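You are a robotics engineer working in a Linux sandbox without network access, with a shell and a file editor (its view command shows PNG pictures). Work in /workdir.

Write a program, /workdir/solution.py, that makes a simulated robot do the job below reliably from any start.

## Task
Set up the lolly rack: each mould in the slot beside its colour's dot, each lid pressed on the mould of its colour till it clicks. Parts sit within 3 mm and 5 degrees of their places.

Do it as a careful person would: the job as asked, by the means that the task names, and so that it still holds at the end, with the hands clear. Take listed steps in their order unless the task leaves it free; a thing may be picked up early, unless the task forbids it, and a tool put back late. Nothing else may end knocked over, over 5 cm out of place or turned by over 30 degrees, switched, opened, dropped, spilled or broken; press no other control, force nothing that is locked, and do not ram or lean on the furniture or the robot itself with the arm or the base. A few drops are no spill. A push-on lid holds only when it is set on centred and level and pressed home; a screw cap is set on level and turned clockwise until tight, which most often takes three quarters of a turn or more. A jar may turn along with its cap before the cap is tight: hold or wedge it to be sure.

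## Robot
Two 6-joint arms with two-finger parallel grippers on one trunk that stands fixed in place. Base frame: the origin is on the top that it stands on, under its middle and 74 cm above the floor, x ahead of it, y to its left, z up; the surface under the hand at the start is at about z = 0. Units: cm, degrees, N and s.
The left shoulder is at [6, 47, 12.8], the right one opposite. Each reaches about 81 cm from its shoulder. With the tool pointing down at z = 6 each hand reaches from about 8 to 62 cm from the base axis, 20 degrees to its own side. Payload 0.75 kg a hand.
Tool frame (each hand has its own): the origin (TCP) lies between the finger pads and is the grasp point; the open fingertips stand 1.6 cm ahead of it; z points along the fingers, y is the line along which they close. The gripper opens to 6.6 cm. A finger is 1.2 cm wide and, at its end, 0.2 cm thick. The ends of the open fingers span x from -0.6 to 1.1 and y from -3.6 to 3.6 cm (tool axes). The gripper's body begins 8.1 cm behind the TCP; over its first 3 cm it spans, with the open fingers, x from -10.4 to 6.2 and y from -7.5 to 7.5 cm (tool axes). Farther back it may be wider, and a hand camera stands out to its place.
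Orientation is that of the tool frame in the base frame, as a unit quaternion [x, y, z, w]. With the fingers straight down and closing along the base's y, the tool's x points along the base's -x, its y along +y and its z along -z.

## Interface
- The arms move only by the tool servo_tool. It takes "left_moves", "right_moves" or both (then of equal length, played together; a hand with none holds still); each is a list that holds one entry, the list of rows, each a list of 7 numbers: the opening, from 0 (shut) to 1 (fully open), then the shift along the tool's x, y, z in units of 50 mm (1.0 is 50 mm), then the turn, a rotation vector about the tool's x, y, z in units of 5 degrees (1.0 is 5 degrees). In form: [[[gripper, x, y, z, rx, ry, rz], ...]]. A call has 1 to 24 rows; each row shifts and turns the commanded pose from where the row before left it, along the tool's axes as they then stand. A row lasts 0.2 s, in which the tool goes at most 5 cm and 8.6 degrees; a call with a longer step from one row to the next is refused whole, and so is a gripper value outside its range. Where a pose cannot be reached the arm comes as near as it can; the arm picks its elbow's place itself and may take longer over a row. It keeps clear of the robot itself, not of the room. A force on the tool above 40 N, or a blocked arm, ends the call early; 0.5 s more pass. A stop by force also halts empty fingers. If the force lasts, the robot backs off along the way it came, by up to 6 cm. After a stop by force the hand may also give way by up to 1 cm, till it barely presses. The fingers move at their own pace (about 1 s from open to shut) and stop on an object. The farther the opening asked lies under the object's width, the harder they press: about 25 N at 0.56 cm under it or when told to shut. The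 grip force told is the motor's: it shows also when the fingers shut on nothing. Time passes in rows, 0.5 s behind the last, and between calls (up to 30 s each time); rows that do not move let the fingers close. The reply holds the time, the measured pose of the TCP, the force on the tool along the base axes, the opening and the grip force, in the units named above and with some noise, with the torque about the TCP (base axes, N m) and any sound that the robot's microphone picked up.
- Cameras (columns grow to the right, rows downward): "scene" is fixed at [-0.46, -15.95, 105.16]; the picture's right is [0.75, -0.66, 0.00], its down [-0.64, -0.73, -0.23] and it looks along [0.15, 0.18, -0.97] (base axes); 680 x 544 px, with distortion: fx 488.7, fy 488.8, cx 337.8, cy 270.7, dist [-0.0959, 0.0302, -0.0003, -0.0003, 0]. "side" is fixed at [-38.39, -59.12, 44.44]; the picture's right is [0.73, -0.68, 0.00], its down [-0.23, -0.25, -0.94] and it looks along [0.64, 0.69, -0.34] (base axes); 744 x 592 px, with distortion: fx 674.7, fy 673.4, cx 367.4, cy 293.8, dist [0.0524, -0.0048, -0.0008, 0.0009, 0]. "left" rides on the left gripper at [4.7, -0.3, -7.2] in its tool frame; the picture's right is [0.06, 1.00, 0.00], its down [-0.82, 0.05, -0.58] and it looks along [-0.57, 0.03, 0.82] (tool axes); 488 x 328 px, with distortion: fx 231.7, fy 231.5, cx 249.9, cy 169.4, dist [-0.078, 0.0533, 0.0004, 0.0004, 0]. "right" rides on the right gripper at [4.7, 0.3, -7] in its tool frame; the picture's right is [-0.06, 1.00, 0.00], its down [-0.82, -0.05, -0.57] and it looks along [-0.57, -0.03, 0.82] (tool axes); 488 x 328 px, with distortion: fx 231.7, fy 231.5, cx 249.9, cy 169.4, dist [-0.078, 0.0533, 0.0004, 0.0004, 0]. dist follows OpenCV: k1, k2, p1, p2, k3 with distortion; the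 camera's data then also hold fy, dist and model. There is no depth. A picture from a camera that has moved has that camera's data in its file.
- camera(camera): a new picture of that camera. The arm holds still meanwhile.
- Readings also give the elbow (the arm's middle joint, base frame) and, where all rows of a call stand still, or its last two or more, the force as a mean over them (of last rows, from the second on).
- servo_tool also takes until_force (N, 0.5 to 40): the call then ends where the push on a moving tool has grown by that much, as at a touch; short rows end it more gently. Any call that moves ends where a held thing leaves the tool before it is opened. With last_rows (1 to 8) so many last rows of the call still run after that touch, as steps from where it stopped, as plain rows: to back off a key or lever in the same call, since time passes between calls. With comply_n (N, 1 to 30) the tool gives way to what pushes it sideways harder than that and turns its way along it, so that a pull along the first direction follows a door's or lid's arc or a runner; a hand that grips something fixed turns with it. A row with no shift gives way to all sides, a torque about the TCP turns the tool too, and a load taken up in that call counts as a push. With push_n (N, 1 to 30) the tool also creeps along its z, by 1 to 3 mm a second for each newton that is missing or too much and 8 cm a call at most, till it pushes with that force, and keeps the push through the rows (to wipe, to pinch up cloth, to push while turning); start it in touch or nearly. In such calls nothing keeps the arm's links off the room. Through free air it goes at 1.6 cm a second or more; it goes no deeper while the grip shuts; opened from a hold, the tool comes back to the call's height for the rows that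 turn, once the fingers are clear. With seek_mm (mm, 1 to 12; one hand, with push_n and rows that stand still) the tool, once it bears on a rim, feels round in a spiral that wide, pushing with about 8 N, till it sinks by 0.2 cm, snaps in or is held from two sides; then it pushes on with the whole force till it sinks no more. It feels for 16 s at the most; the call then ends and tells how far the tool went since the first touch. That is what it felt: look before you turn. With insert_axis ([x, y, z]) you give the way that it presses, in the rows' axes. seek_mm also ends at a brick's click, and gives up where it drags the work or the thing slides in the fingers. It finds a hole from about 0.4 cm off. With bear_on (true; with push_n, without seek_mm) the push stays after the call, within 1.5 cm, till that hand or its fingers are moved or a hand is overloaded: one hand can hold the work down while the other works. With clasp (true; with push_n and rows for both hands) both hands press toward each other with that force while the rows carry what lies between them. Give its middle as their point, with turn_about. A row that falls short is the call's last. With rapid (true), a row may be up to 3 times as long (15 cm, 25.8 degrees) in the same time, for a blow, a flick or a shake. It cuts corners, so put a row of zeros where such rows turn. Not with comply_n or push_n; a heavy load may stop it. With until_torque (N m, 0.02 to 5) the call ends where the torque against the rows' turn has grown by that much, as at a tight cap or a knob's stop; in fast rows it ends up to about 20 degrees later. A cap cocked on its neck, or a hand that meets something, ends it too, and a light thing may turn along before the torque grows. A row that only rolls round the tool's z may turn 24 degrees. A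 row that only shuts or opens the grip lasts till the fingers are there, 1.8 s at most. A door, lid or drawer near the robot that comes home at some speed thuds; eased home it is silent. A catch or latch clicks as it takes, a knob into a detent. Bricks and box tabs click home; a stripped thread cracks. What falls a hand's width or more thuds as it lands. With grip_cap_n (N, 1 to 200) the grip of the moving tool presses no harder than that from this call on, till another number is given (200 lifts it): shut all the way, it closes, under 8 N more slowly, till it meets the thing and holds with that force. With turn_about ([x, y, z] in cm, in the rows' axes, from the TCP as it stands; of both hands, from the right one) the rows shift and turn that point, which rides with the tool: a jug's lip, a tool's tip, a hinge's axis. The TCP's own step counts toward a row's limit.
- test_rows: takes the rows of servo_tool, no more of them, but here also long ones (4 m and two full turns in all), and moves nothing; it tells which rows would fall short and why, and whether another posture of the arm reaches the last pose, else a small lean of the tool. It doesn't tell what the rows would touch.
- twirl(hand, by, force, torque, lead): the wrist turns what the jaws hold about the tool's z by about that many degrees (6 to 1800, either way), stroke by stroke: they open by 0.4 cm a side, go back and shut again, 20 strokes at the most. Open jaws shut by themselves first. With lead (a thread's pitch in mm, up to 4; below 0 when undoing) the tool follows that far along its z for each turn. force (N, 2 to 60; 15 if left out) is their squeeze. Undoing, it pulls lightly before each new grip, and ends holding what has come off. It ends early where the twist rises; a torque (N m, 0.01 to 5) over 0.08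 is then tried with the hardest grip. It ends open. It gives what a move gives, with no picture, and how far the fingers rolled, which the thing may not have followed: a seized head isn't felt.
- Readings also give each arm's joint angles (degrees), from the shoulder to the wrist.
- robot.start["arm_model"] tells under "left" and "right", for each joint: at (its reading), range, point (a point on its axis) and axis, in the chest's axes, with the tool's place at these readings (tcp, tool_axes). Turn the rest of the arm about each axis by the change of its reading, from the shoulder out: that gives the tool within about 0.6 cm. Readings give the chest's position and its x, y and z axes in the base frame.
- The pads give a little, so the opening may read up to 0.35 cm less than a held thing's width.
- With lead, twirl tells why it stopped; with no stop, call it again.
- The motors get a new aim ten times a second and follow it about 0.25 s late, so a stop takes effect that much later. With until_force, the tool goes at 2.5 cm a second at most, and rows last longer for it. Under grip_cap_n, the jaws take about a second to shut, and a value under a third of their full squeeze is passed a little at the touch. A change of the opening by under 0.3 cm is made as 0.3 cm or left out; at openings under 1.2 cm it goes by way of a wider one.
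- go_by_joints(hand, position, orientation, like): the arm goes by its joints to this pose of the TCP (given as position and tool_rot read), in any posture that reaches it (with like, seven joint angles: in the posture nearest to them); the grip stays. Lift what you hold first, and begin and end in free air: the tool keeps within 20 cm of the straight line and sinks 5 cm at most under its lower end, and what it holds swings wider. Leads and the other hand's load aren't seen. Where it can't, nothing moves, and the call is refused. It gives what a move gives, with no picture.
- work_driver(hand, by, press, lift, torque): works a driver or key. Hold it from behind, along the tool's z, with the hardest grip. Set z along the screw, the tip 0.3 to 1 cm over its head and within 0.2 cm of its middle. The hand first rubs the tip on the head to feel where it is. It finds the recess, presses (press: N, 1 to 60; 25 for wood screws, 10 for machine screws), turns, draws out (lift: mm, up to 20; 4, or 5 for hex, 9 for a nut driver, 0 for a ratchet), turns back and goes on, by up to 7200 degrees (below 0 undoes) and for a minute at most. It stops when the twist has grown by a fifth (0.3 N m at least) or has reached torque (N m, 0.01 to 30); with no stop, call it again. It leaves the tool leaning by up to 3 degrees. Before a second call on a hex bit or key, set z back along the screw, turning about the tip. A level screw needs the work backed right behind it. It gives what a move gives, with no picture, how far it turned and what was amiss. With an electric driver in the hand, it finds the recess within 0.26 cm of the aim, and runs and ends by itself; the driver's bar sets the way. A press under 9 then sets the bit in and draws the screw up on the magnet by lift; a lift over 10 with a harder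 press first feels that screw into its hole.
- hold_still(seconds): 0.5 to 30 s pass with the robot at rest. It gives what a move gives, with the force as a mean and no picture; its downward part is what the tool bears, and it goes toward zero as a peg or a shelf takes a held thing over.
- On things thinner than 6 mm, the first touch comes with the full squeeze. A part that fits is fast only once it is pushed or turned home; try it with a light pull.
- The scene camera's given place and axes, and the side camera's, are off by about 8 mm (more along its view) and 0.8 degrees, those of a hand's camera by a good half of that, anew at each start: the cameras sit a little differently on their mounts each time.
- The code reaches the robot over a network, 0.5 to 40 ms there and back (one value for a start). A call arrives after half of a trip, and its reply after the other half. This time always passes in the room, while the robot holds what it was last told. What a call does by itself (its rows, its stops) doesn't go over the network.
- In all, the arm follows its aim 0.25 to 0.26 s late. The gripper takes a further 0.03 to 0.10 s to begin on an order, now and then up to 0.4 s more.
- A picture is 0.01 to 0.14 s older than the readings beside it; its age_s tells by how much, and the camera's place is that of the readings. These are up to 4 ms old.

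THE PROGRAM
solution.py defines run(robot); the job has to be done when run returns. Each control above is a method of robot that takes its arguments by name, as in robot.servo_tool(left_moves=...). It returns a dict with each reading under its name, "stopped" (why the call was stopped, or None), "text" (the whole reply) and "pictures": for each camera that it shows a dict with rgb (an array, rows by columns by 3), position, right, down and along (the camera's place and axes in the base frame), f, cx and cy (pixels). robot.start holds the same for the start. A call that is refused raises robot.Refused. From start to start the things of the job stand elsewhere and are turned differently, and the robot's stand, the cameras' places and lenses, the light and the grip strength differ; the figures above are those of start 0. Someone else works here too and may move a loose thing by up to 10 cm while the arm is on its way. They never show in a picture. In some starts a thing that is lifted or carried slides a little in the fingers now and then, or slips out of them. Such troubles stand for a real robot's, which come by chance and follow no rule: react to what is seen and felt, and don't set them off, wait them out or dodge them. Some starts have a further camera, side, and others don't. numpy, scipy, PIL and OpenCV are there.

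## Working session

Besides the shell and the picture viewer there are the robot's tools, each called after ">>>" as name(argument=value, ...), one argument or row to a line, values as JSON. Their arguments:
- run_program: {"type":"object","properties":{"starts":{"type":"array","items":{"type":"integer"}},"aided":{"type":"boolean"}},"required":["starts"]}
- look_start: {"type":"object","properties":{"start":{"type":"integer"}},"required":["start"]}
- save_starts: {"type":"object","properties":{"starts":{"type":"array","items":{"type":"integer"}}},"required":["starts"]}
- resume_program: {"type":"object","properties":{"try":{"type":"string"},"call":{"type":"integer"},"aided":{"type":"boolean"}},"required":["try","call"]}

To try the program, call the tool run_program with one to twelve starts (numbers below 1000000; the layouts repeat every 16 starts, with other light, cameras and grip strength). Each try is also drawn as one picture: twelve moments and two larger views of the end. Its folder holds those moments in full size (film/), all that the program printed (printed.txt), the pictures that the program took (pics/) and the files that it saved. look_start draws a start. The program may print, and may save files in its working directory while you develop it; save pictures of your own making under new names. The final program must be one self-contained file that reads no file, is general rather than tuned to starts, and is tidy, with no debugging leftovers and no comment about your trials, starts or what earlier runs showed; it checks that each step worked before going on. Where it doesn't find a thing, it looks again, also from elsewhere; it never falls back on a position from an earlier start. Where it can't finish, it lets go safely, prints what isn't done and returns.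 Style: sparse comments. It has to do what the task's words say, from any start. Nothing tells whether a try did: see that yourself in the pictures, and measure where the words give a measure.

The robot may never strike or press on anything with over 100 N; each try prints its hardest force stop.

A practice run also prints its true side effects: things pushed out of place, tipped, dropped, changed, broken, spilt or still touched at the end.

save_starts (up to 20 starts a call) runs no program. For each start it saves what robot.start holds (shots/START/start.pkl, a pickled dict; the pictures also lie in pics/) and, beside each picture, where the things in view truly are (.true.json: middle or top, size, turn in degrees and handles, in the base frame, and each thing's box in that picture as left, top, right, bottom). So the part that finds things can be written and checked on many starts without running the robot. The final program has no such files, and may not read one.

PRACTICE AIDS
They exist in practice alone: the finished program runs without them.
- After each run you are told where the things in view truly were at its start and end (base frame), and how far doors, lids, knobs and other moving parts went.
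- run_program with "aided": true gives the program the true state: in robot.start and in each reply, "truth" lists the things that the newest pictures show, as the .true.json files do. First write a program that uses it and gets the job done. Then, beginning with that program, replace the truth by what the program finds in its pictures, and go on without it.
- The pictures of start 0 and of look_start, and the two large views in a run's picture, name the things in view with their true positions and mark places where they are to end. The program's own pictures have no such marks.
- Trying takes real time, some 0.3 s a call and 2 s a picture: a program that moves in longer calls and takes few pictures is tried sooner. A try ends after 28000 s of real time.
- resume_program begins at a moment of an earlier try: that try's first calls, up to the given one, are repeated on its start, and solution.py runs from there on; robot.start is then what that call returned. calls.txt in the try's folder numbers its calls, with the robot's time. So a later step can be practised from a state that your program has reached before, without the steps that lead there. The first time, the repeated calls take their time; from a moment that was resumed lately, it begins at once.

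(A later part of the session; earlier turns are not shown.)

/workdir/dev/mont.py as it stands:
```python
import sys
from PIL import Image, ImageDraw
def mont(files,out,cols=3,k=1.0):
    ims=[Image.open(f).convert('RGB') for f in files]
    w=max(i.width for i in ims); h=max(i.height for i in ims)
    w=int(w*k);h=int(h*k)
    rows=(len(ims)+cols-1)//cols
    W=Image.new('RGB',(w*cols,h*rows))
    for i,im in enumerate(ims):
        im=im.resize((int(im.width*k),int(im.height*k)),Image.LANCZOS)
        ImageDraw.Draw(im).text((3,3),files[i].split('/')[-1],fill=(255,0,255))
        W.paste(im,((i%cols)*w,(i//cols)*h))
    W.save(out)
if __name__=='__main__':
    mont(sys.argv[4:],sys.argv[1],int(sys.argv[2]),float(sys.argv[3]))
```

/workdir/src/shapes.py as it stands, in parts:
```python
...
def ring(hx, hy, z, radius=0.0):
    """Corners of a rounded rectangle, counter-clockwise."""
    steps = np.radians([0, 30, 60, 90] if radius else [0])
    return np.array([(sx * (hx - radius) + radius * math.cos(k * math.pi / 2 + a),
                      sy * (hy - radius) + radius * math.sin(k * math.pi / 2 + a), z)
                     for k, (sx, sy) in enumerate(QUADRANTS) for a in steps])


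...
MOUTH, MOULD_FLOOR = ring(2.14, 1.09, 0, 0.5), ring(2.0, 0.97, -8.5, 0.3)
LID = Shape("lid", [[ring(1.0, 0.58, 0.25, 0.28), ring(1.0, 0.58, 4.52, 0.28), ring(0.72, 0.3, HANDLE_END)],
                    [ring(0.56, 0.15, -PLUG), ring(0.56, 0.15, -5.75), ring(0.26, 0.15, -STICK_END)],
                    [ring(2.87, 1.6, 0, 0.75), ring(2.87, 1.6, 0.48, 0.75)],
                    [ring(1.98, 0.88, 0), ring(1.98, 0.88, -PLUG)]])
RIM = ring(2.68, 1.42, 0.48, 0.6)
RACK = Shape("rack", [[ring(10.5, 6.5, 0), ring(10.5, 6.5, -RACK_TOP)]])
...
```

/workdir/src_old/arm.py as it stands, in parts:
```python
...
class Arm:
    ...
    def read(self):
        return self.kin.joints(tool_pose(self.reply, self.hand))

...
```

```bash
cd /workdir; cat src/job.py
```

```text
from find import *

MOST_SETBACKS = 10
AIMS = ((0, 0, 0), (0, 0, 0), (0, 0.15, 0), (0, -0.15, 0), (0.18, 0, 0), (-0.18, 0, 0))  # after so many misses


class Job:
    def __init__(self, robot):
        self.world = World(robot)
        self.planner, self.finder = Planner(self.world), Finder(self.world)
        self.arms = list(self.world.arms.values())

    def go(self, arm, T, margin=3.0):
        goal = arm.kin.joints(T)
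        if np.abs(goal - arm.q).max() < 2:
            return
        for share in (1, 1, 0.6, 0.3):
            if path := self.planner.route(arm, goal, share * margin):
                return arm.follow(path)
        raise Trouble("the %s arm has no free way" % arm.hand)

    def park(self, *arms):
        for arm in arms:
            x, y, _ = arm.kin.shoulder
            self.go(arm, pointing((x + 19, y + math.copysign(5, y), 32), 0), 5)

    def other(self, arm):
        return self.world.arms[OTHER[arm.hand]]

    def calibrate(self, arm):
        """Looks at the rack from unlike postures."""
        world, random = self.world, self.planner.random
        self.park(self.other(arm))
        axes = np.array([pointing(0 * X, *angles)[:3, :3] for angles in random.uniform((-150, -25, -35), (150, 40, 35), (500, 3))])
        visited, seen = [], 0
        for _ in range(10):
            poses, strain = self.planner.sights(arm, world.rack.T[:3, 3], random.uniform(23, 30), axes, 6 if seen else 9, 14)
            if not len(poses):
                continue
            postures = arm.kin.joints(poses)
            novelty = np.min([norm((postures - q) * (1, 1, 1, 1, 1, 0.5)) for q in visited], 0) if visited else 0
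            best = np.argmax(novelty / 40 - strain - between(poses[:, :3, 2], -Z) / (60 if seen else 15))
            visited.append(postures[best])
            self.go(arm, poses[best], 6)
            view = self.finder.look(arm.hand)
            if self.finder.see_rack(view) or (len(visited) - seen > 1 and self.finder.find_rack(view)):
                seen += 1
                world.dots = world.dots or self.finder.read_dots(view, world.rack.T)
            if seen == 6:
                break
        if seen < 3:
            raise Trouble("the %s hand's camera does not find the rack" % arm.hand)
        arm.calibrated = True

    def scan(self, found, start):
        """Looks over the table with the hands' cameras, outward from a place, till found says yes to a view."""
        spots = sorted(itertools.product((10, 28, 46), (-48, -29, -10, 10, 29, 48), (3,)), key=lambda spot: norm(spot - start))
        axes = np.array([pointing(0 * X, yaw, tilt)[:3, :3] for yaw in range(-150, 151, 30) for tilt in (0, 15, 30, 45)])
        for spot in map(np.array, spots):
            arm = self.world.arms["left" if spot[1] > 0 else "right"]
            self.park(self.other(arm))
            poses, strain = self.planner.sights(arm, spot, 33, axes, 6, 14)
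            if len(poses) and not arm.part:
                self.go(arm, poses[np.argmin(strain + between(poses[:, :3, 2], -Z) / 15)], 5)
                if found(self.finder.look(arm.hand)):
                    return True
        return False

    def inspect(self, arm, part, like):
        """Finds a loose part and its neighbours with the hand's camera."""
        arm.set_jaws(WIDEST)
        quality = 0
        for distance, yaw in ((21, 0), (27, 50), (21, -50)):
            T = self.planner.vantage(arm, part, distance, pose(turn(Z, yaw)) @ like, 3.5)
            if T is None:
                continue
            self.go(arm, T)
            view, before = self.finder.look(arm.hand), part.middle
            quality = self.finder.locate(view, part)
            self.finder.refresh_around(view, part)
            if quality > 0.75 and norm(part.middle - before) < 4:
                break
        if quality < SEEN:
            part.unseen += 1
            raise Trouble("it is not where it was")

    def take(self, arm, part, relative, grasp):
        """Closes in on a part under the camera's eye and shuts the fingers on it."""
        giver, T, within = part.arm, part.T, 2.0
        opening = min(WIDEST, grasp.opening + 1.2 * bool(giver))
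        arm.set_jaws(opening)
        self.go(arm, backed(T @ relative, 7), 2.0)
        for distance, tolerance in ((7, 0.7), (2.6, 0.3 if giver else 0.18), (0, 0.3)):
            for attempt in range(4):
                if distance < 7 or attempt:
                    arm.straight(backed(T @ relative, distance))
                    arm.settle(backed(T @ relative, distance), 0.13, along=arm.T[:3, 2])
                view = self.finder.look(arm.hand)
                prior = spread(0.4, (2, 4, 2), giver.T[:3, :3]) if giver else spread(within / 2, (2, 2, 4))
                quality, T = self.finder.follow(view, part, prior, within, [T])
                if quality < 0.45:
                    raise Trouble("it was lost from sight")
                part.T, within = T, 0.7
                far, turned = gap(arm.T, backed(T @ relative, distance))
                if far < tolerance * (1 + attempt / 2) and turned < 2.5 + attempt + 2 * bool(giver):
                    break
            else:
                raise Trouble("the hand does not line up with it")
            if distance == 7 and not giver:
                self.finder.refresh_around(view, part)
                way = np.array([backed(T @ relative, d) for d in (0, 1.5, 3.5)])
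                if clearance(placed(way, gripper(opening)), self.world.boxes([part])[1:]).min() < -0.2:
                    raise Trouble("something is in the fingers' way")
        grip = inv(arm.T) @ T @ relative @ inv(grasp.T)
        if not -0.5 < arm.set_jaws(0) - grasp.width < 0.3:
            arm.set_jaws(opening)
            raise Trouble("the fingers did not close on it as they should")
        arm.hold(part, grip)

    def check_grip(self, arm, view=None):
        if self.finder.see_held(view or self.finder.look(arm.hand), arm) < 0.4:
            raise Trouble("it cannot be made out in the fingers")

    def pick(self, part, arm, grasp, roll):
        self.park(self.other(arm))
        self.inspect(arm, part, part.T @ flat(0, 0, roll) @ grasp.T)
        steps = self.planner.plan(part, arm)
        if not steps:
            raise Trouble("the %s hand cannot get at it" % arm.hand)
        _, _, grasp, roll = steps[0]
        lift = self.planner.lift_needed(part)
        self.take(arm, part, flat(0, 0, roll) @ grasp.T, grasp)
        self.raise_hand(arm, lift)
        self.check_grip(arm)

    def raise_hand(self, arm, least, wanted=11.0):
        """Lifts the hand by the least height, and on till all that it carries is at the wanted one, if it can."""
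        lowest = bottom(placed(arm.T, self.world.hand_boxes(arm)))
        heights = [h for h in np.linspace(least, max(least, wanted - lowest), 4) if np.isfinite(arm.kin.strain(shifted(arm.T, h * Z)))]
        arm.straight(shifted(arm.T, max(heights, default=least) * Z), 1.3)

    def release(self, arm):
        arm.set_jaws(arm.grasp.opening)
        self.world.things()
        arm.let_go()

    def hand_over(self, part, taker, grasp, place):
        giver = part.arm
        self.park(taker)
        self.go(giver, place @ inv(giver.grip))
        self.check_grip(giver)
        self.take(taker, part, grasp.T, grasp)
        self.release(giver)
        giver.straight(backed(giver.T, 7), 1.5)
        self.check_grip(taker)
        self.park(giver)

    def leave(self, arm, T):
        """Brings the held part down to the table with the tool at T, lets go and draws back."""
        arm.straight(shifted(T, 0.8 * Z))
        arm.settle(shifted(T, 0.8 * Z), 0.15)
        arm.straight(shifted(T, -0.15 * Z), 0.3)
        self.release(arm)
        arm.straight(backed(arm.T, 3.5))
        self.raise_hand(arm, 2)

    def set_down(self, part, taker, grasp, place):
        arm = part.arm
        self.park(self.other(arm))
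        self.go(arm, shifted(place, 6 * Z) @ inv(arm.grip))
        self.check_grip(arm)
        self.leave(arm, place @ inv(arm.grip))

    def put_aside(self, arm):
        for T in self.planner.spare_places(arm)[:4]:
            try:
                self.go(arm, shifted(T, 8 * Z))
                return self.leave(arm, T)
            except Trouble as trouble:
                print("While putting a part aside: %s." % trouble)
                self.recover()
                if not arm.part:
                    return

    def line_up(self, arm, part, seat, height, slack):
        """Holds the part that high over its seat, as seen by the hand's camera."""
        end = ring(2, 1, -MOULD_HEIGHT if part.shape is MOULD else -PLUG)
        for attempt in range(6):
            view = self.finder.look(arm.hand)
            if not self.finder.see_rack(view):
                raise Trouble("the rack is not where it was")
            self.check_grip(arm, view)
            wanted, now = shifted(seat(), height * Z), arm.T @ arm.grip
            miss = apply(now, end) - apply(wanted, end)
            if norm(miss[:, :2]).max() < slack + 0.03 * attempt and abs(miss[:, 2].mean()) < 0.3 and gap(now, wanted)[1] < 2:
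                return
            T = wanted @ inv(arm.grip)
            if gap(now, wanted)[1] > 8 or norm(miss[:, :2]).max() > 1.5:
                arm.straight(shifted(T, max(0, HOVER[part.shape] + 1 - height) * Z))
            if gap(arm.T, T)[0] > 0.6:
                arm.straight(T)
            arm.settle(T, slack / 2, apply(arm.grip, end.mean(0)))
        raise Trouble("it does not line up with its seat")

    def lower(self, arm, seat, heights):
        """Goes down in steps; tells whether the hand kept up with all of them."""
        for height in heights:
            T = shifted(seat, height * Z) @ inv(arm.grip)
            arm.straight(T, 0.5)
            if arm.T[2, 3] - T[2, 3] > 0.5:
                return False
        return True

    def hang_mould(self, arm, part, seat):
        entry = MOULD_HEIGHT - COLLAR
        self.line_up(arm, part, seat, entry + 0.55, 0.1)
        last = max(0.15, self.world.rack.T[2, 3] + 0.15 - bottom(placed(seat() @ inv(arm.grip), gripper(arm.width))))
        if self.lower(arm, seat(), (entry - 0.4, entry - 1.1, 4.5, 2 + last / 2, last)):
            return True
        self.raise_to(arm, seat(), entry + 0.8)
        return False

    def press_lid(self, arm, part, seat):
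        """Sets the lid on and pushes it down ever harder till it clicks."""
        self.line_up(arm, part, seat, STICK_END + 1, 0.5)
        if not self.lower(arm, seat(), (5.4, 4.5, PLUG + 0.7)):
            raise Trouble("its stick does not go in")
        self.line_up(arm, part, seat, PLUG + 0.5, 0.1)
        arm.heard, clicked = "", False
        self.lower(arm, seat(), (0.3,))
        for newtons in range(5, 50, 4):
            height = (arm.T @ arm.grip)[2, 3] - seat()[2, 3]
            if clicked or (newtons > 14 and height > 0.5) or (newtons > 20 and norm(arm.force) > 34):
                break
            arm.lean(shifted(seat(), min(height, 0.4) * Z) @ inv(arm.grip), arm.grip[:3, 3], newtons)
            clicked = "snap" in arm.heard or "click" in arm.heard
        arm.lean(arm.T, arm.grip[:3, 3], 0)
        if not clicked:
            self.raise_to(arm, seat(), STICK_END + 1)
        return clicked

    def raise_to(self, arm, seat, height):
        arm.straight(shifted(arm.T, (seat[2, 3] + height - (arm.T @ arm.grip)[2, 3]) * Z))

    def fit(self, part, arm, grasp, flipped):
        world = self.world

        def seat():
            return world.seat(part.colour) @ pose(p=AIMS[part.misses % len(AIMS)]) @ (HALF_TURN if flipped else np.eye(4))

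        self.park(self.other(arm))
        tallest = max([0] + [p.shape.vertices[:, 2].max() + COLLAR * (p.shape is part.shape is MOULD) for p in world.parts if p.home])
        over = [shifted(seat(), (HOVER[part.shape] + 0.5 + share * tallest) * Z) @ inv(arm.grip) for share in (1, 0.5, 0)]
        self.go(arm, next((T for T in over if arm.kin.strain(T) < 2.5), over[-1]), 2.0)
        while not (self.hang_mould if part.shape is MOULD else self.press_lid)(arm, part, seat):
            part.misses += 1
            world.calibration.let_rack_drift(0.2)
            if part.misses % 3 == 0:
                raise Trouble("it does not go home")
        self.release(arm)
        part.home = True
        world.calibration.let_rack_drift(0.15)
        self.raise_hand(arm, 5.5)
        self.check_home(self.finder.look(arm.hand), part)

    def check_home(self, view, part):
        if self.finder.see_rack(view):
            self.world.things()
            quality, T = self.finder.follow(view, part, spread(0.4, 3), 0)
            if quality < 0.4 or part.shape.apart(T, part.T) > 1.0:
                part.home = False
                raise Trouble("it does not sit in its place")

    def recover(self):
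        """After a setback: sees what the hands still hold and draws them back."""
        for arm in self.arms:
            if arm.part and (arm.part.arm is not arm or arm.width < arm.grasp.width - 0.6 or arm.width < 0.03):
                self.release(arm)
        self.world.calibration.let_rack_drift(0.3)
        for arm in sorted(self.arms, key=lambda arm: arm.part is not None):
            try:
                around = self.world.boxes([arm.part], [self.other(arm)])
                if clearance(placed(arm.T, self.world.hand_boxes(arm)), around) < 3:
                    if arm.part:
                        self.raise_hand(arm, self.planner.lift_needed(arm.part))
                    else:
                        arm.straight(backed(arm.T, 5))
            except Trouble as trouble:
                print("While drawing back:", trouble)
            arm.sync()

    def prepare(self):
        world = self.world
        self.park(*sorted(self.arms, key=lambda arm: arm.part is not None))
        self.finder.survey()
        if world.rack.T is None and not self.scan(self.finder.find_rack, 28 * X):
            raise Trouble("the rack is nowhere to be seen")
        if not all(arm.calibrated for arm in self.arms):
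            for arm in self.arms:
                if not arm.calibrated:
                    self.calibrate(arm)
            self.park(*self.arms)
            self.finder.survey()
        if not world.dots:
            raise Trouble("the rack's dots cannot be told apart")

    def bring_home(self, part):
        """Tells whether there was a way to try."""
        self.prepare()
        if not part.arm and (part.T is None or part.unseen > 1):
            last = self.world.holder if part.T is None and part.shape is LID else part
            start, part.T, part.unseen = 28 * X if last.T is None else last.middle, None, 0
            if not self.scan(lambda view: self.finder.locate(view, part) > SEEN, start):
                part.setbacks += 2
                raise Trouble("it is nowhere to be seen")
        actions = {"pick": self.pick, "hand over": self.hand_over, "set down": self.set_down, "fit": self.fit}
        taker = None
        for _ in range(10):
            steps = self.planner.plan(part, taker)
            if not steps:
                return False
            kind, taker, grasp, detail = steps[0]
            actions[kind](part, taker, grasp, detail)
            if part.home:
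                return True
        raise Trouble("the changes of grasp lead nowhere")

    def attempt(self, part):
        """Tries to bring a part home; a part that makes no headway in the hand is put aside."""
        try:
            if self.bring_home(part):
                print("The %s is in place." % part)
                return True
            print("There is no way to bring the %s home for now." % part)
            stuck = True
        except Trouble as trouble:
            print("Setback with the %s: %s." % (part, trouble))
            self.recover()
            stuck = part.setbacks % 3 == 2
        part.setbacks += 1
        if part.arm and (stuck or part.setbacks >= MOST_SETBACKS):
            self.put_aside(part.arm)
        return not stuck

    def run(self):
        world, waiting = self.world, []
        for arm in self.arms:
            arm.sync()
        for _ in range(100):
            todo = [p for p in world.parts if not p.home and (p.arm or p.setbacks < MOST_SETBACKS)
                    and (p.shape is MOULD or world.twin(p).home)]
            if todo:
                part = min(todo, key=lambda p: (not p.arm, p.shape is LID, waiting.count(p)))
                waiting = waiting if self.attempt(part) else waiting + [part]
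                continue
            done = [p for p in world.parts if p.home]
            try:
                self.prepare()
            except Trouble as trouble:
                print("While checking the result: %s." % trouble)
                self.recover()
            if all(p.home for p in done):
                break
        left = [str(p) for p in world.parts if not p.home]
        print("Not in place: %s." % ", ".join(left) if left else "The rack is set up.")


def run(robot):
    Job(robot).run()
```

```bash
cd /workdir; cat dev/ih9.py; grep -E "Setback|MOVED|STOPPED|plan|in place|While|no way|heard|shut|END" runs/014_start3/printed.txt | cut -c1-200
```

```text
from replay import *
import vision,shapes
def deg(d): return np.r_[d[:3],np.degrees(d[3:])]
held=[]
for s,cs in ((3,(262,264,268,274,282,290,300,394,395,399,403,446,450,507)),(0,(275,279,287,349,351,412,413,418,461,579,583,590))):
    ks=[k for k,l in lines(14,s,'held .* lid.* H')]
    for c in sorted({min(ks,key=lambda k:abs(k-c)) for c in cs}):
        J,W,v=load(14,c,s); a=W.arms[v.name]; p=a.part; J.finder.screen(v,p); held.append((s,c,v,p.colour,a.T,a.grip))
def go(par,show=False):
    gx,gy,gr,hz,hx,hy,px,py,pr=par
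    LID.pieces[0]=np.vstack([ring(hx, hy, hz, 0.28), ring(hx, hy, 4.52, 0.28), ring(hx-.28, hy-.28, HANDLE_END)])
    LID.pieces[2]=np.vstack([ring(px,py,0,pr),ring(px,py,.48,pr)])
    vision.RIM=ring(gx,gy,.48,gr); tot=0
    for s,c,v,col,tool,g0 in held:
        pad=apply(tool,PAD*X+0.5*Z); T0=tool@g0
        f=Fit([v],LID,col,T0,spread((0.3,0.15,0.3),(1.2,4,1.2),tool[:3,:3],T0[:3,3]-pad),(6,4,3,2,2))
        pts,n,d,w,cnt=edges_of(v,LID,col,f.T,3)
        tot+=(w*np.exp(-d**2/1.0)).sum()/cnt
        g=inv(tool)@f.T
        if show: print(s,c,col,'share %.2f'%f.share,g[:3,3],'pitch %.1f roll %.1f'%tuple(np.degrees(g[:2,2])))
    return tot/len(held)
par=np.array([2.68,1.42,.6,.25,1.0,.58,2.87,1.6,.75]); best=go(par,True)
for st in (0.04,0.02,0.02):
      for i in (0,1,2,3,5,7,8):
        for sg in (1,-1):
            while True:
                p2=par.copy(); p2[i]+=sg*st*(2 if i in(2,3,8) else 1); b=go(p2)
                if b>best+3e-4: best,par=b,p2
                else: break
      print(st,par,best,flush=True)
go(par,True)
[36 81s] plan blue mould pick L Hy0 > fit
[38 93s] plan blue mould pick L Hy0 > fit
[46 101s]    shut 2.64
[48 104s] plan blue mould fit
The blue mould is in place.
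[77 148s] plan green mould pick L Hy0 > fit
[80 156s] plan green mould pick L Hy0 > fit
[88 165s]    shut 2.64
[90 168s] plan green mould fit
The green mould is in place.
[104 190s] plan yellow mould pick L Hy0 > fit
[107 196s] plan yellow mould pick L Hy0 > fit
[115 206s]    shut 2.64
[117 208s] plan yellow mould fit
The yellow mould is in place.
[135 237s] plan red mould pick L Hx0 > fit
[138 243s] plan red mould pick L Hx0 > fit
[145 251s]    shut 5.09
[147 254s] plan red mould fit
Setback with the red mould: the rack is not where it was.
[187 309s] plan red mould fit
Setback with the red mould: the rack is not where it was.
[192 320s] plan red mould fit
Setback with the red mould: it does not go home.
[217 361s] plan red mould pick L Hy0 > fit
[219 366s] plan red mould pick L Hy0 > fit
[229 375s]    shut 2.64
[231 378s] plan red mould fit
The red mould is in place.
[246 403s] plan blue lid pick R Hy0 > fit
[248 410s] plan blue lid pick R Hy0 > fit
[260 423s]    shut 1.08
[262 426s] plan blue lid fit
Setback with the blue lid: it does not line up with its seat.
[318 498s] plan blue lid fit
[356 549s]     heard: snap
The blue lid is in place.
[362 559s] plan green lid pick R Tx90 > hand over L Hy0 > fit
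[366 568s] plan green lid pick R Tx90 > hand over L Hy0 > fit
[379 581s]    shut 0.86
[381 584s] plan green lid hand over L Hy0 > fit
[393 605s]    shut 1.08
[397 611s] plan green lid fit
[412 634s]     heard: snap
The green lid is in place.
[418 643s] plan yellow lid pick R Tx90 > hand over L Hy0 > fit
[421 649s] plan yellow lid pick R Tx90 > hand over L Hy0 > fit
[429 658s]    shut 0.86
[431 661s] plan yellow lid hand over L Hy0 > fit
[444 680s]    shut 1.08
[448 687s] plan yellow lid fit
Setback with the yellow lid: it does not line up with its seat.
[460 702s] plan yellow lid fit
Setback with the yellow lid: the rack is not where it was.
[472 724s] plan yellow lid fit
Setback with the yellow lid: the rack is not where it was.
[488 758s]    !!MOVED yellow lid [39.6, 41.7, 2.7] at 487 -> [38.8, 43.7, 1.8] 162.0 103
[490 760s] plan red lid pick R Hy21 > fit
[493 767s] plan red lid pick R Hy21 > fit
[505 779s]    shut 1.08
[507 782s] plan red lid fit
Setback with the red lid: the rack is not where it was.
While drawing back: the right arm cannot go straight there
[512 793s] plan red lid fit
Setback with the red lid: the rack is not where it was.
While drawing back: the right arm cannot go straight there
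[518 808s] plan red lid fit
Setback with the red lid: the rack is not where it was.
While drawing back: the right arm cannot go straight there
[530 836s] plan yellow lid pick L Tx90 > hand over R Hy0 > fit
[533 842s] plan yellow lid pick L Tx90 > hand over R Hy0 > fit
[544 853s]    shut 0.86
[546 856s] plan yellow lid hand over R Hy0 > fit
[577 898s]    shut 1.08
[581 906s] plan yellow lid fit
Setback with the yellow lid: it does not line up with its seat.
[630 971s] plan yellow lid fit
Setback with the yellow lid: it does not line up with its seat.
[673 1034s] plan yellow lid fit
Setback with the yellow lid: it does not line up with its seat.
[737 1126s]    !!MOVED yellow lid [39.9, -22.8, 2.5] at 736 -> [41.0, -24.1, 1.8] 44.0 103
[739 1130s] plan red lid pick R Hy21 > fit
[742 1135s] plan red lid pick R Hy21 > fit
[760 1153s]    shut 1.08
[762 1156s] plan red lid fit
Setback with the red lid: the rack is not where it was.
While drawing back: the right arm cannot go straight there
[768 1172s] plan red lid fit
Setback with the red lid: the rack is not where it was.
While drawing back: the right arm cannot go straight there
[774 1186s] plan red lid fit
Setback with the red lid: the rack is not where it was.
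While drawing back: the right arm cannot go straight there
[786 1215s] plan yellow lid pick R Tx90 > hand over L Hy0 > fit
[789 1220s] plan yellow lid pick R Tx90 > hand over L Hy0 > fit
[800 1232s]    shut 0.98
[802 1235s] plan yellow lid hand over L Hy0 > fit
[816 1256s]    shut 1.08
[820 1262s] plan yellow lid fit
Setback with the yellow lid: the rack is not where it was.
[832 1284s] plan yellow lid fit
Setback with the yellow lid: the rack is not where it was.
[844 1307s] plan yellow lid fit
Setback with the yellow lid: it does not line up with its seat.
[861 1335s] plan red lid pick R Ty90 > hand over L Hy0 > fit
[864 1340s] plan red lid pick R Ty90 > hand over L Hy0 > fit
[879 1357s]    shut 0.19
[881 1360s] plan red lid hand over L Hy0 > fit
[892 1378s]    shut 1.08
[896 1385s] plan red lid fit
[918 1418s]     heard: snap
The red lid is in place.
[924 1427s] plan yellow lid pick L Tx105 > hand over R Hy0 > fit
Setback with the yellow lid: it is not where it was.
Not in place: yellow lid.
[934 1451s] END real 1575s cpu 100s setbacks 20
```

```bash
cd /workdir; grep -E "Setback|MOVED|STOPPED|plan|in place|While|no way|heard|shut|END" runs/014_start0/printed.txt | cut -c1-200
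```

```text
[33 76s] plan blue mould pick L Hy0 > fit
[35 87s] plan blue mould pick L Hy0 > fit
[43 96s]    shut 2.66
[45 99s] plan blue mould fit
The blue mould is in place.
[74 142s] plan green mould pick L Hy7 > fit
[77 151s] plan green mould pick L Hy7 > fit
[89 164s]    shut 2.67
[91 167s] plan green mould fit
Setback with the green mould: it does not line up with its seat.
[140 235s] plan green mould fit
The green mould is in place.
[161 274s] plan yellow mould pick L Hy0 > fit
[164 281s] plan yellow mould pick L Hy0 > fit
[175 292s]    shut 2.66
[177 295s] plan yellow mould fit
The yellow mould is in place.
[205 335s] plan red mould pick L Hy7 > fit
[208 342s] plan red mould pick L Hy7 > fit
[220 354s]    shut 2.66
[222 357s] plan red mould fit
The red mould is in place.
[243 391s] plan blue lid pick R Tx-90 > hand over L Hy0 > fit
[245 397s] plan blue lid pick R Tx-90 > hand over L Hy0 > fit
[255 408s]    shut 0.80
[257 411s] plan blue lid hand over L Hy0 > fit
[273 435s]    shut 1.09
[277 443s] plan blue lid fit
[316 494s]     heard: snap
The blue lid is in place.
[322 502s] plan green lid pick R Tx90 > hand over L Hy7 > fit
[325 508s] plan green lid pick R Tx90 > hand over L Hy7 > fit
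[333 517s]    shut 0.82
[335 520s] plan green lid hand over L Hy7 > fit
[347 538s]    shut 1.10
[351 544s] plan green lid fit
Setback with the green lid: the rack is not where it was.
[362 563s] plan green lid fit
Setback with the green lid: it does not line up with its seat.
While drawing back: the left arm cannot go straight there
[379 587s] plan green lid hand over R Ty90 > hand over L Hy7 > fit
[380 590s]    STOPPED stopped in row 10 (left hand): the held thing left the tool; the commanded pose is now the measured one
[380 590s]     heard: thud
Setback with the green lid: the left arm was stopped: stopped in row 10 (left hand): the held thing left the tool; the commanded pose is now the measured one.
[385 597s] plan yellow lid pick R Tx-120 > hand over L Hy0 > fit
[388 602s] plan yellow lid pick R Tx-120 > hand over L Hy0 > fit
[397 612s]    shut 0.90
[399 615s] plan yellow lid hand over L Hy0 > fit
[411 635s]    shut 1.10
[416 645s] plan yellow lid fit
[437 675s]     heard: snap
The yellow lid is in place.
[443 683s] plan red lid pick R Hy14 > fit
[446 690s] plan red lid pick R Hy14 > fit
[459 702s]    shut 1.09
[461 705s] plan red lid fit
Setback with the red lid: it does not line up with its seat.
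[477 725s] plan red lid fit
Setback with the red lid: it does not line up with its seat.
While drawing back: the right arm cannot go straight there
[490 743s] plan red lid fit
[531 797s]     heard: snap
The red lid is in place.
[538 808s] plan green lid pick L Tx-75 > hand over R Hy0 > fit
[541 814s] plan green lid pick L Tx-75 > hand over R Hy0 > fit
[552 826s]    shut 0.88
[554 829s] plan green lid hand over R Hy0 > fit
[577 865s]    shut 1.10
[581 874s] plan green lid fit
[608 911s]     heard: snap
The green lid is in place.
[614 921s] END real 1034s cpu 73s setbacks 6
```

```bash
cd /workdir; python3 - <<'E'
import re
s=open('src/shapes.py').read()
s=s.replace("RIM = ring(2.68, 1.42, 0.48, 0.6)","RIM = ring(2.82, 1.58, 0.48, 0.68)")
s=s.replace("ring(1.0, 0.58, 0.25, 0.28)","ring(1.0, 0.58, 0.37, 0.28)").replace("[ring(2.87, 1.6, 0, 0.75), ring(2.87, 1.6, 0.48, 0.75)]","[ring(2.87, 1.6, 0, 0.6), ring(2.87, 1.6, 0.48, 0.6)]")
open('src/shapes.py','w').write(s)
E
awk -F'[][ ]' '$2>=444 && $2<=525' runs/014_start3/printed.txt | cut -c1-220; ls runs/014_start3/ov | awk -F_ '$1>=444 && $1<=525' | tr '\n' ' '
```

```text
[444 680s]    shut 1.08
[447 684s]    held yellow lid q 0.92 w 1.08 change [-0.04  0.    0.31 -0.5   2.29 -0.91] vs Hy0 [-0.03  0.04  0.4  -0.54  2.82 -0.28] true [27.5, -15.1, 20.7] yaw 147.0 tilt 58
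[448 687s] plan yellow lid fit
[450 691s]    rack left True share 1.00 n 60 moved [ 0.05  0.02  0.03 -0.   -0.   -0.07]
[450 691s]    held yellow lid q 0.89 w 1.08 change [ 0.   -0.05 -0.09  1.07 -0.71  1.4 ] vs Hy0 [-0.03 -0.01  0.31  0.5   2.1   1.14] true [20.0, 2.3, 21.4] yaw 76.0 tilt 3
[452 693s]    rack left True share 1.00 n 31 moved [ 0.01  0.08  0.   -0.09  0.08  0.06]
[452 693s]    held yellow lid q 0.84 w 1.08 change [-0.03  0.01  0.13  0.12  0.48 -0.76] vs Hy0 [-0.05  0.    0.44  0.63  2.58  0.38] true [20.0, 2.3, 15.7] yaw 77.0 tilt 2
[453 693s]    rack left True share 1.00 n 31 moved [ 0.    0.05  0.01 -0.07  0.11  0.05]
[453 693s]    held yellow lid q 0.84 w 1.08 change [ 0.    0.   -0.03 -0.13 -0.29 -0.23] vs Hy0 [-0.05  0.01  0.42  0.51  2.28  0.16] true [20.0, 2.3, 15.7] yaw 77.0 tilt 2
[454 693s]    rack left True share 1.00 n 31 moved [ 0.01  0.08  0.   -0.09  0.09  0.06]
[454 693s]    held yellow lid q 0.82 w 1.08 change [-0.01 -0.01  0.01  0.14 -0.09  0.33] vs Hy0 [-0.05  0.    0.43  0.64  2.19  0.49] true [20.0, 2.2, 15.7] yaw 77.0 tilt 2
[455 693s]    rack left True share 1.00 n 31 moved [ 0.01  0.07  0.01 -0.1   0.09  0.05]
[455 693s]    held yellow lid q 0.84 w 1.08 change [-0.    0.    0.03  0.02  0.55 -0.16] vs Hy0 [-0.06  0.    0.46  0.66  2.74  0.33] true [20.0, 2.2, 15.7] yaw 77.0 tilt 2
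[456 693s]    rack left True share 1.00 n 31 moved [ 0.01  0.06  0.   -0.1   0.08  0.04]
[456 693s]    held yellow lid q 0.83 w 1.08 change [ 0.   -0.   -0.    0.03  0.06  0.12] vs Hy0 [-0.05  0.    0.46  0.69  2.8   0.45] true [20.0, 2.2, 15.7] yaw 77.0 tilt 2
[460 702s]    rack scene True share 1.00 n 207 moved [-0.    0.    0.01 -0.01  0.06 -0.01]
[460 702s] survey yl:25,52/2 rl:15,-26/0 
[460 702s] plan yellow lid fit
[462 708s]    rack left True share 1.00 n 58 moved [ 0.03  0.    0.03 -0.01  0.06 -0.02]
[462 708s]    held yellow lid q 0.89 w 1.08 change [ 0.01 -0.01 -0.18 -0.26 -1.68  0.81] vs Hy0 [-0.04 -0.01  0.28  0.41  1.13  1.26] true [20.2, 2.3, 21.5] yaw 77.0 tilt 3
[464 710s]    rack left True share 1.00 n 32 moved [-0.   -0.04 -0.01 -0.03 -0.03 -0.01]
[464 710s]    held yellow lid q 0.85 w 1.08 change [-0.01  0.01  0.15  0.16  1.33 -0.93] vs Hy0 [-0.05  0.    0.43  0.6   2.46  0.33] true [20.0, 2.3, 15.7] yaw 78.0 tilt 1
[465 710s]    rack left True share 1.00 n 33 moved [ 0.02  0.06 -0.   -0.03  0.07  0.02]
[465 710s]    held yellow lid q 0.83 w 1.08 change [-0.01  0.   -0.05 -0.15 -0.94  0.17] vs Hy0 [-0.06  0.    0.39  0.44  1.52  0.5 ] true [20.0, 2.3, 15.7] yaw 78.0 tilt 1
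[466 712s]    down z 18.2 F [0.1 0.6 0.2] off [-0.03 -0.06 -0.15 -0.03 -0.12  0.16]
[467 714s]    down z 17.3 F [-0.8  1.2 -2. ] off [-0.05  0.03 -0.08  0.13 -0.14  0.13]
[468 716s]    down z 14.1 F [-1.2  2.8 -1.4] off [-0.06  0.   -0.08  0.12 -0.12  0.01]
[469 716s]    rack left False share 1.00 n 22 moved [-0.01 -0.01 -0.02 -0.04  0.01 -0.07]
[472 724s]    rack scene True share 1.00 n 205 moved [-0.02  0.    0.01 -0.01  0.07 -0.01]
[472 724s] survey yl:25,52/1 rl:15,-26/1 
[472 724s] plan yellow lid fit
[474 729s]    rack left True share 1.00 n 61 moved [ 0.01  0.01  0.02  0.02  0.02 -0.01]
[474 729s]    held yellow lid q 0.90 w 1.08 change [ 0.02 -0.01 -0.08 -0.    0.16  0.61] vs Hy0 [-0.04 -0.    0.31  0.44  1.68  1.11] true [20.0, 2.1, 21.6] yaw 77.0 tilt 2
[476 732s]    rack left True share 1.00 n 33 moved [ 0.03  0.04  0.   -0.09  0.06  0.02]
[476 732s]    held yellow lid q 0.84 w 1.08 change [-0.01  0.01  0.13  0.13  0.99 -0.82] vs Hy0 [-0.05  0.01  0.44  0.59  2.67  0.28] true [20.1, 2.4, 15.9] yaw 77.0 tilt 2
[477 734s]    down z 18.3 F [ 0.8 -0.1 -0.7] off [-0.07 -0.08 -0.03 -0.09  0.11  0.02]
[478 735s]    down z 17.4 F [-0.7  2.1 -1.4] off [ 0.05 -0.02 -0.04  0.05 -0.06 -0.09]
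[479 738s]    down z 14.2 F [-1.1  2.3 -0.8] off [ 0.    0.02 -0.03 -0.05 -0.12 -0.05]
[480 738s]    rack left False share 1.00 n 19 moved [ 0.01 -0.01 -0.01 -0.04  0.01 -0.02]
[484 750s]    down z 6.3 F [ 0.4 -0.2 -0.1] off [ 0.03 -0.02 -0.23  0.02  0.12 -0.01]
[485 752s]    down z 5.3 F [-1.1 -0.8 -0.9] off [ 0.01 -0.01 -0.16  0.22 -0.03  0.01]
[487 755s]    down z 7.1 F [-0.9  0.9 -0.4] off [ 0.03 -0.05 -0.17  0.05  0.26 -0.18]
[488 758s]    !!MOVED yellow lid [39.6, 41.7, 2.7] at 487 -> [38.8, 43.7, 1.8] 162.0 103
[490 760s]    rack scene True share 1.00 n 206 moved [-0.02 -0.01  0.01 -0.01  0.05 -0.01]
[490 760s] survey yl:38,44/102 rl:15,-26/1 
[490 760s] plan red lid pick R Hy21 > fit
[493 767s]    locate red lid q 0.95 (array([ 15.22, -26.06,   6.73]), 1) 0.28 true [15.8, -26.1, 6.8] yaw -89.0 tilt 0
[493 767s]    holder True share 0.95 [ 0.04 -0.02  0.18  0.38  0.32 -0.02]
[493 767s] plan red lid pick R Hy21 > fit
[496 770s]    see red lid q 0.95 [-0.02  0.02  0.05 -0.23  0.04 -0.39] 
[496 770s]    holder True share 1.00 [-0.01 -0.01  0.03  0.21 -0.07 -0.05]
[498 774s]    settle 1 calls [-0.13  0.07  0.15] -> [ 0.    0.03 -0.02 -0.51 -0.15 -0.18]
[499 774s]    see red lid q 0.91 [-0.02  0.04 -0.03  0.95  0.06 -0.37] 
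[501 776s]    settle 1 calls [-0.04  0.2   0.07] -> [-0.04  0.07  0.01 -0.7  -0.14 -0.45]
[502 776s]    see red lid q 0.91 [-0.01 -0.01 -0.05 -0.26 -0.06  0.19] 
[504 778s]    see red lid q 0.92 [ 0.01 -0.    0.01 -0.65 -0.07 -0.44] 
[505 779s]    shut 1.08
[507 782s]    held red lid q 0.90 w 1.08 change [-0.04  0.08 -0.02 -0.22 -1.92  0.14] vs Hy21 [ 0.13  0.12 -0.07  0.02 -1.53  0.4 ] true [15.7, -25.9, 16.7] yaw -89.0 tilt 0
[507 782s] plan red lid fit
[509 786s]    rack right False share 1.00 n 23 moved [-0.02  0.02  0.02 -0.13 -0.01 -0.08]
[512 793s]    rack scene True share 1.00 n 206 moved [-0.01 -0.    0.01 -0.01  0.06 -0.  ]
[512 793s] survey yl:38,44/102 rl:23,-52/19 
[512 793s] plan red lid fit
[515 801s]    rack right False share 0.86 n 24 moved [-0.01  0.03 -0.09 -0.09  0.23  0.08]
[518 808s]    rack scene True share 1.00 n 206 moved [-0.   -0.    0.01  0.    0.06  0.  ]
[518 808s] survey yl:38,44/102 rl:23,-52/19 
[518 808s] plan red lid fit
[521 816s]    rack right False share 1.00 n 22 moved [-0.02  0.03 -0.03 -0.14  0.04 -0.07]
[524 826s]    down z 4.5 F [ 0.  -0.6  0.3] off [-0.04 -0.    0.02  0.06 -0.3  -0.05]
[525 828s]    down z 3.5 F [0.1 0.4 0.8] off [ 0.02  0.02  0.03  0.06 -0.15 -0.15]
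447_left.jpg 450_left.jpg 452_left.jpg 453_left.jpg 454_left.jpg 455_left.jpg 456_left.jpg 460_scene.jpg 462_left.jpg 464_left.jpg 465_left.jpg 469_left.jpg 472_scene.jpg 474_left.jpg 476_left.jpg 480_left.jpg 490_scene.jpg 493_right.jpg 496_right.jpg 499_right.jpg 502_right.jpg 504_right.jpg 507_right.jpg 509_right.jpg 512_scene.jpg 515_right.jpg 518_scene.jpg 521_right.jpg 
```

```bash
cd /workdir; d=runs/014_start3/ov; python3 dev/mont.py dev/a.png 2 0.8 $d/450_left.jpg $d/452_left.jpg $d/469_left.jpg $d/509_right.jpg
```

```text
(no output)
```

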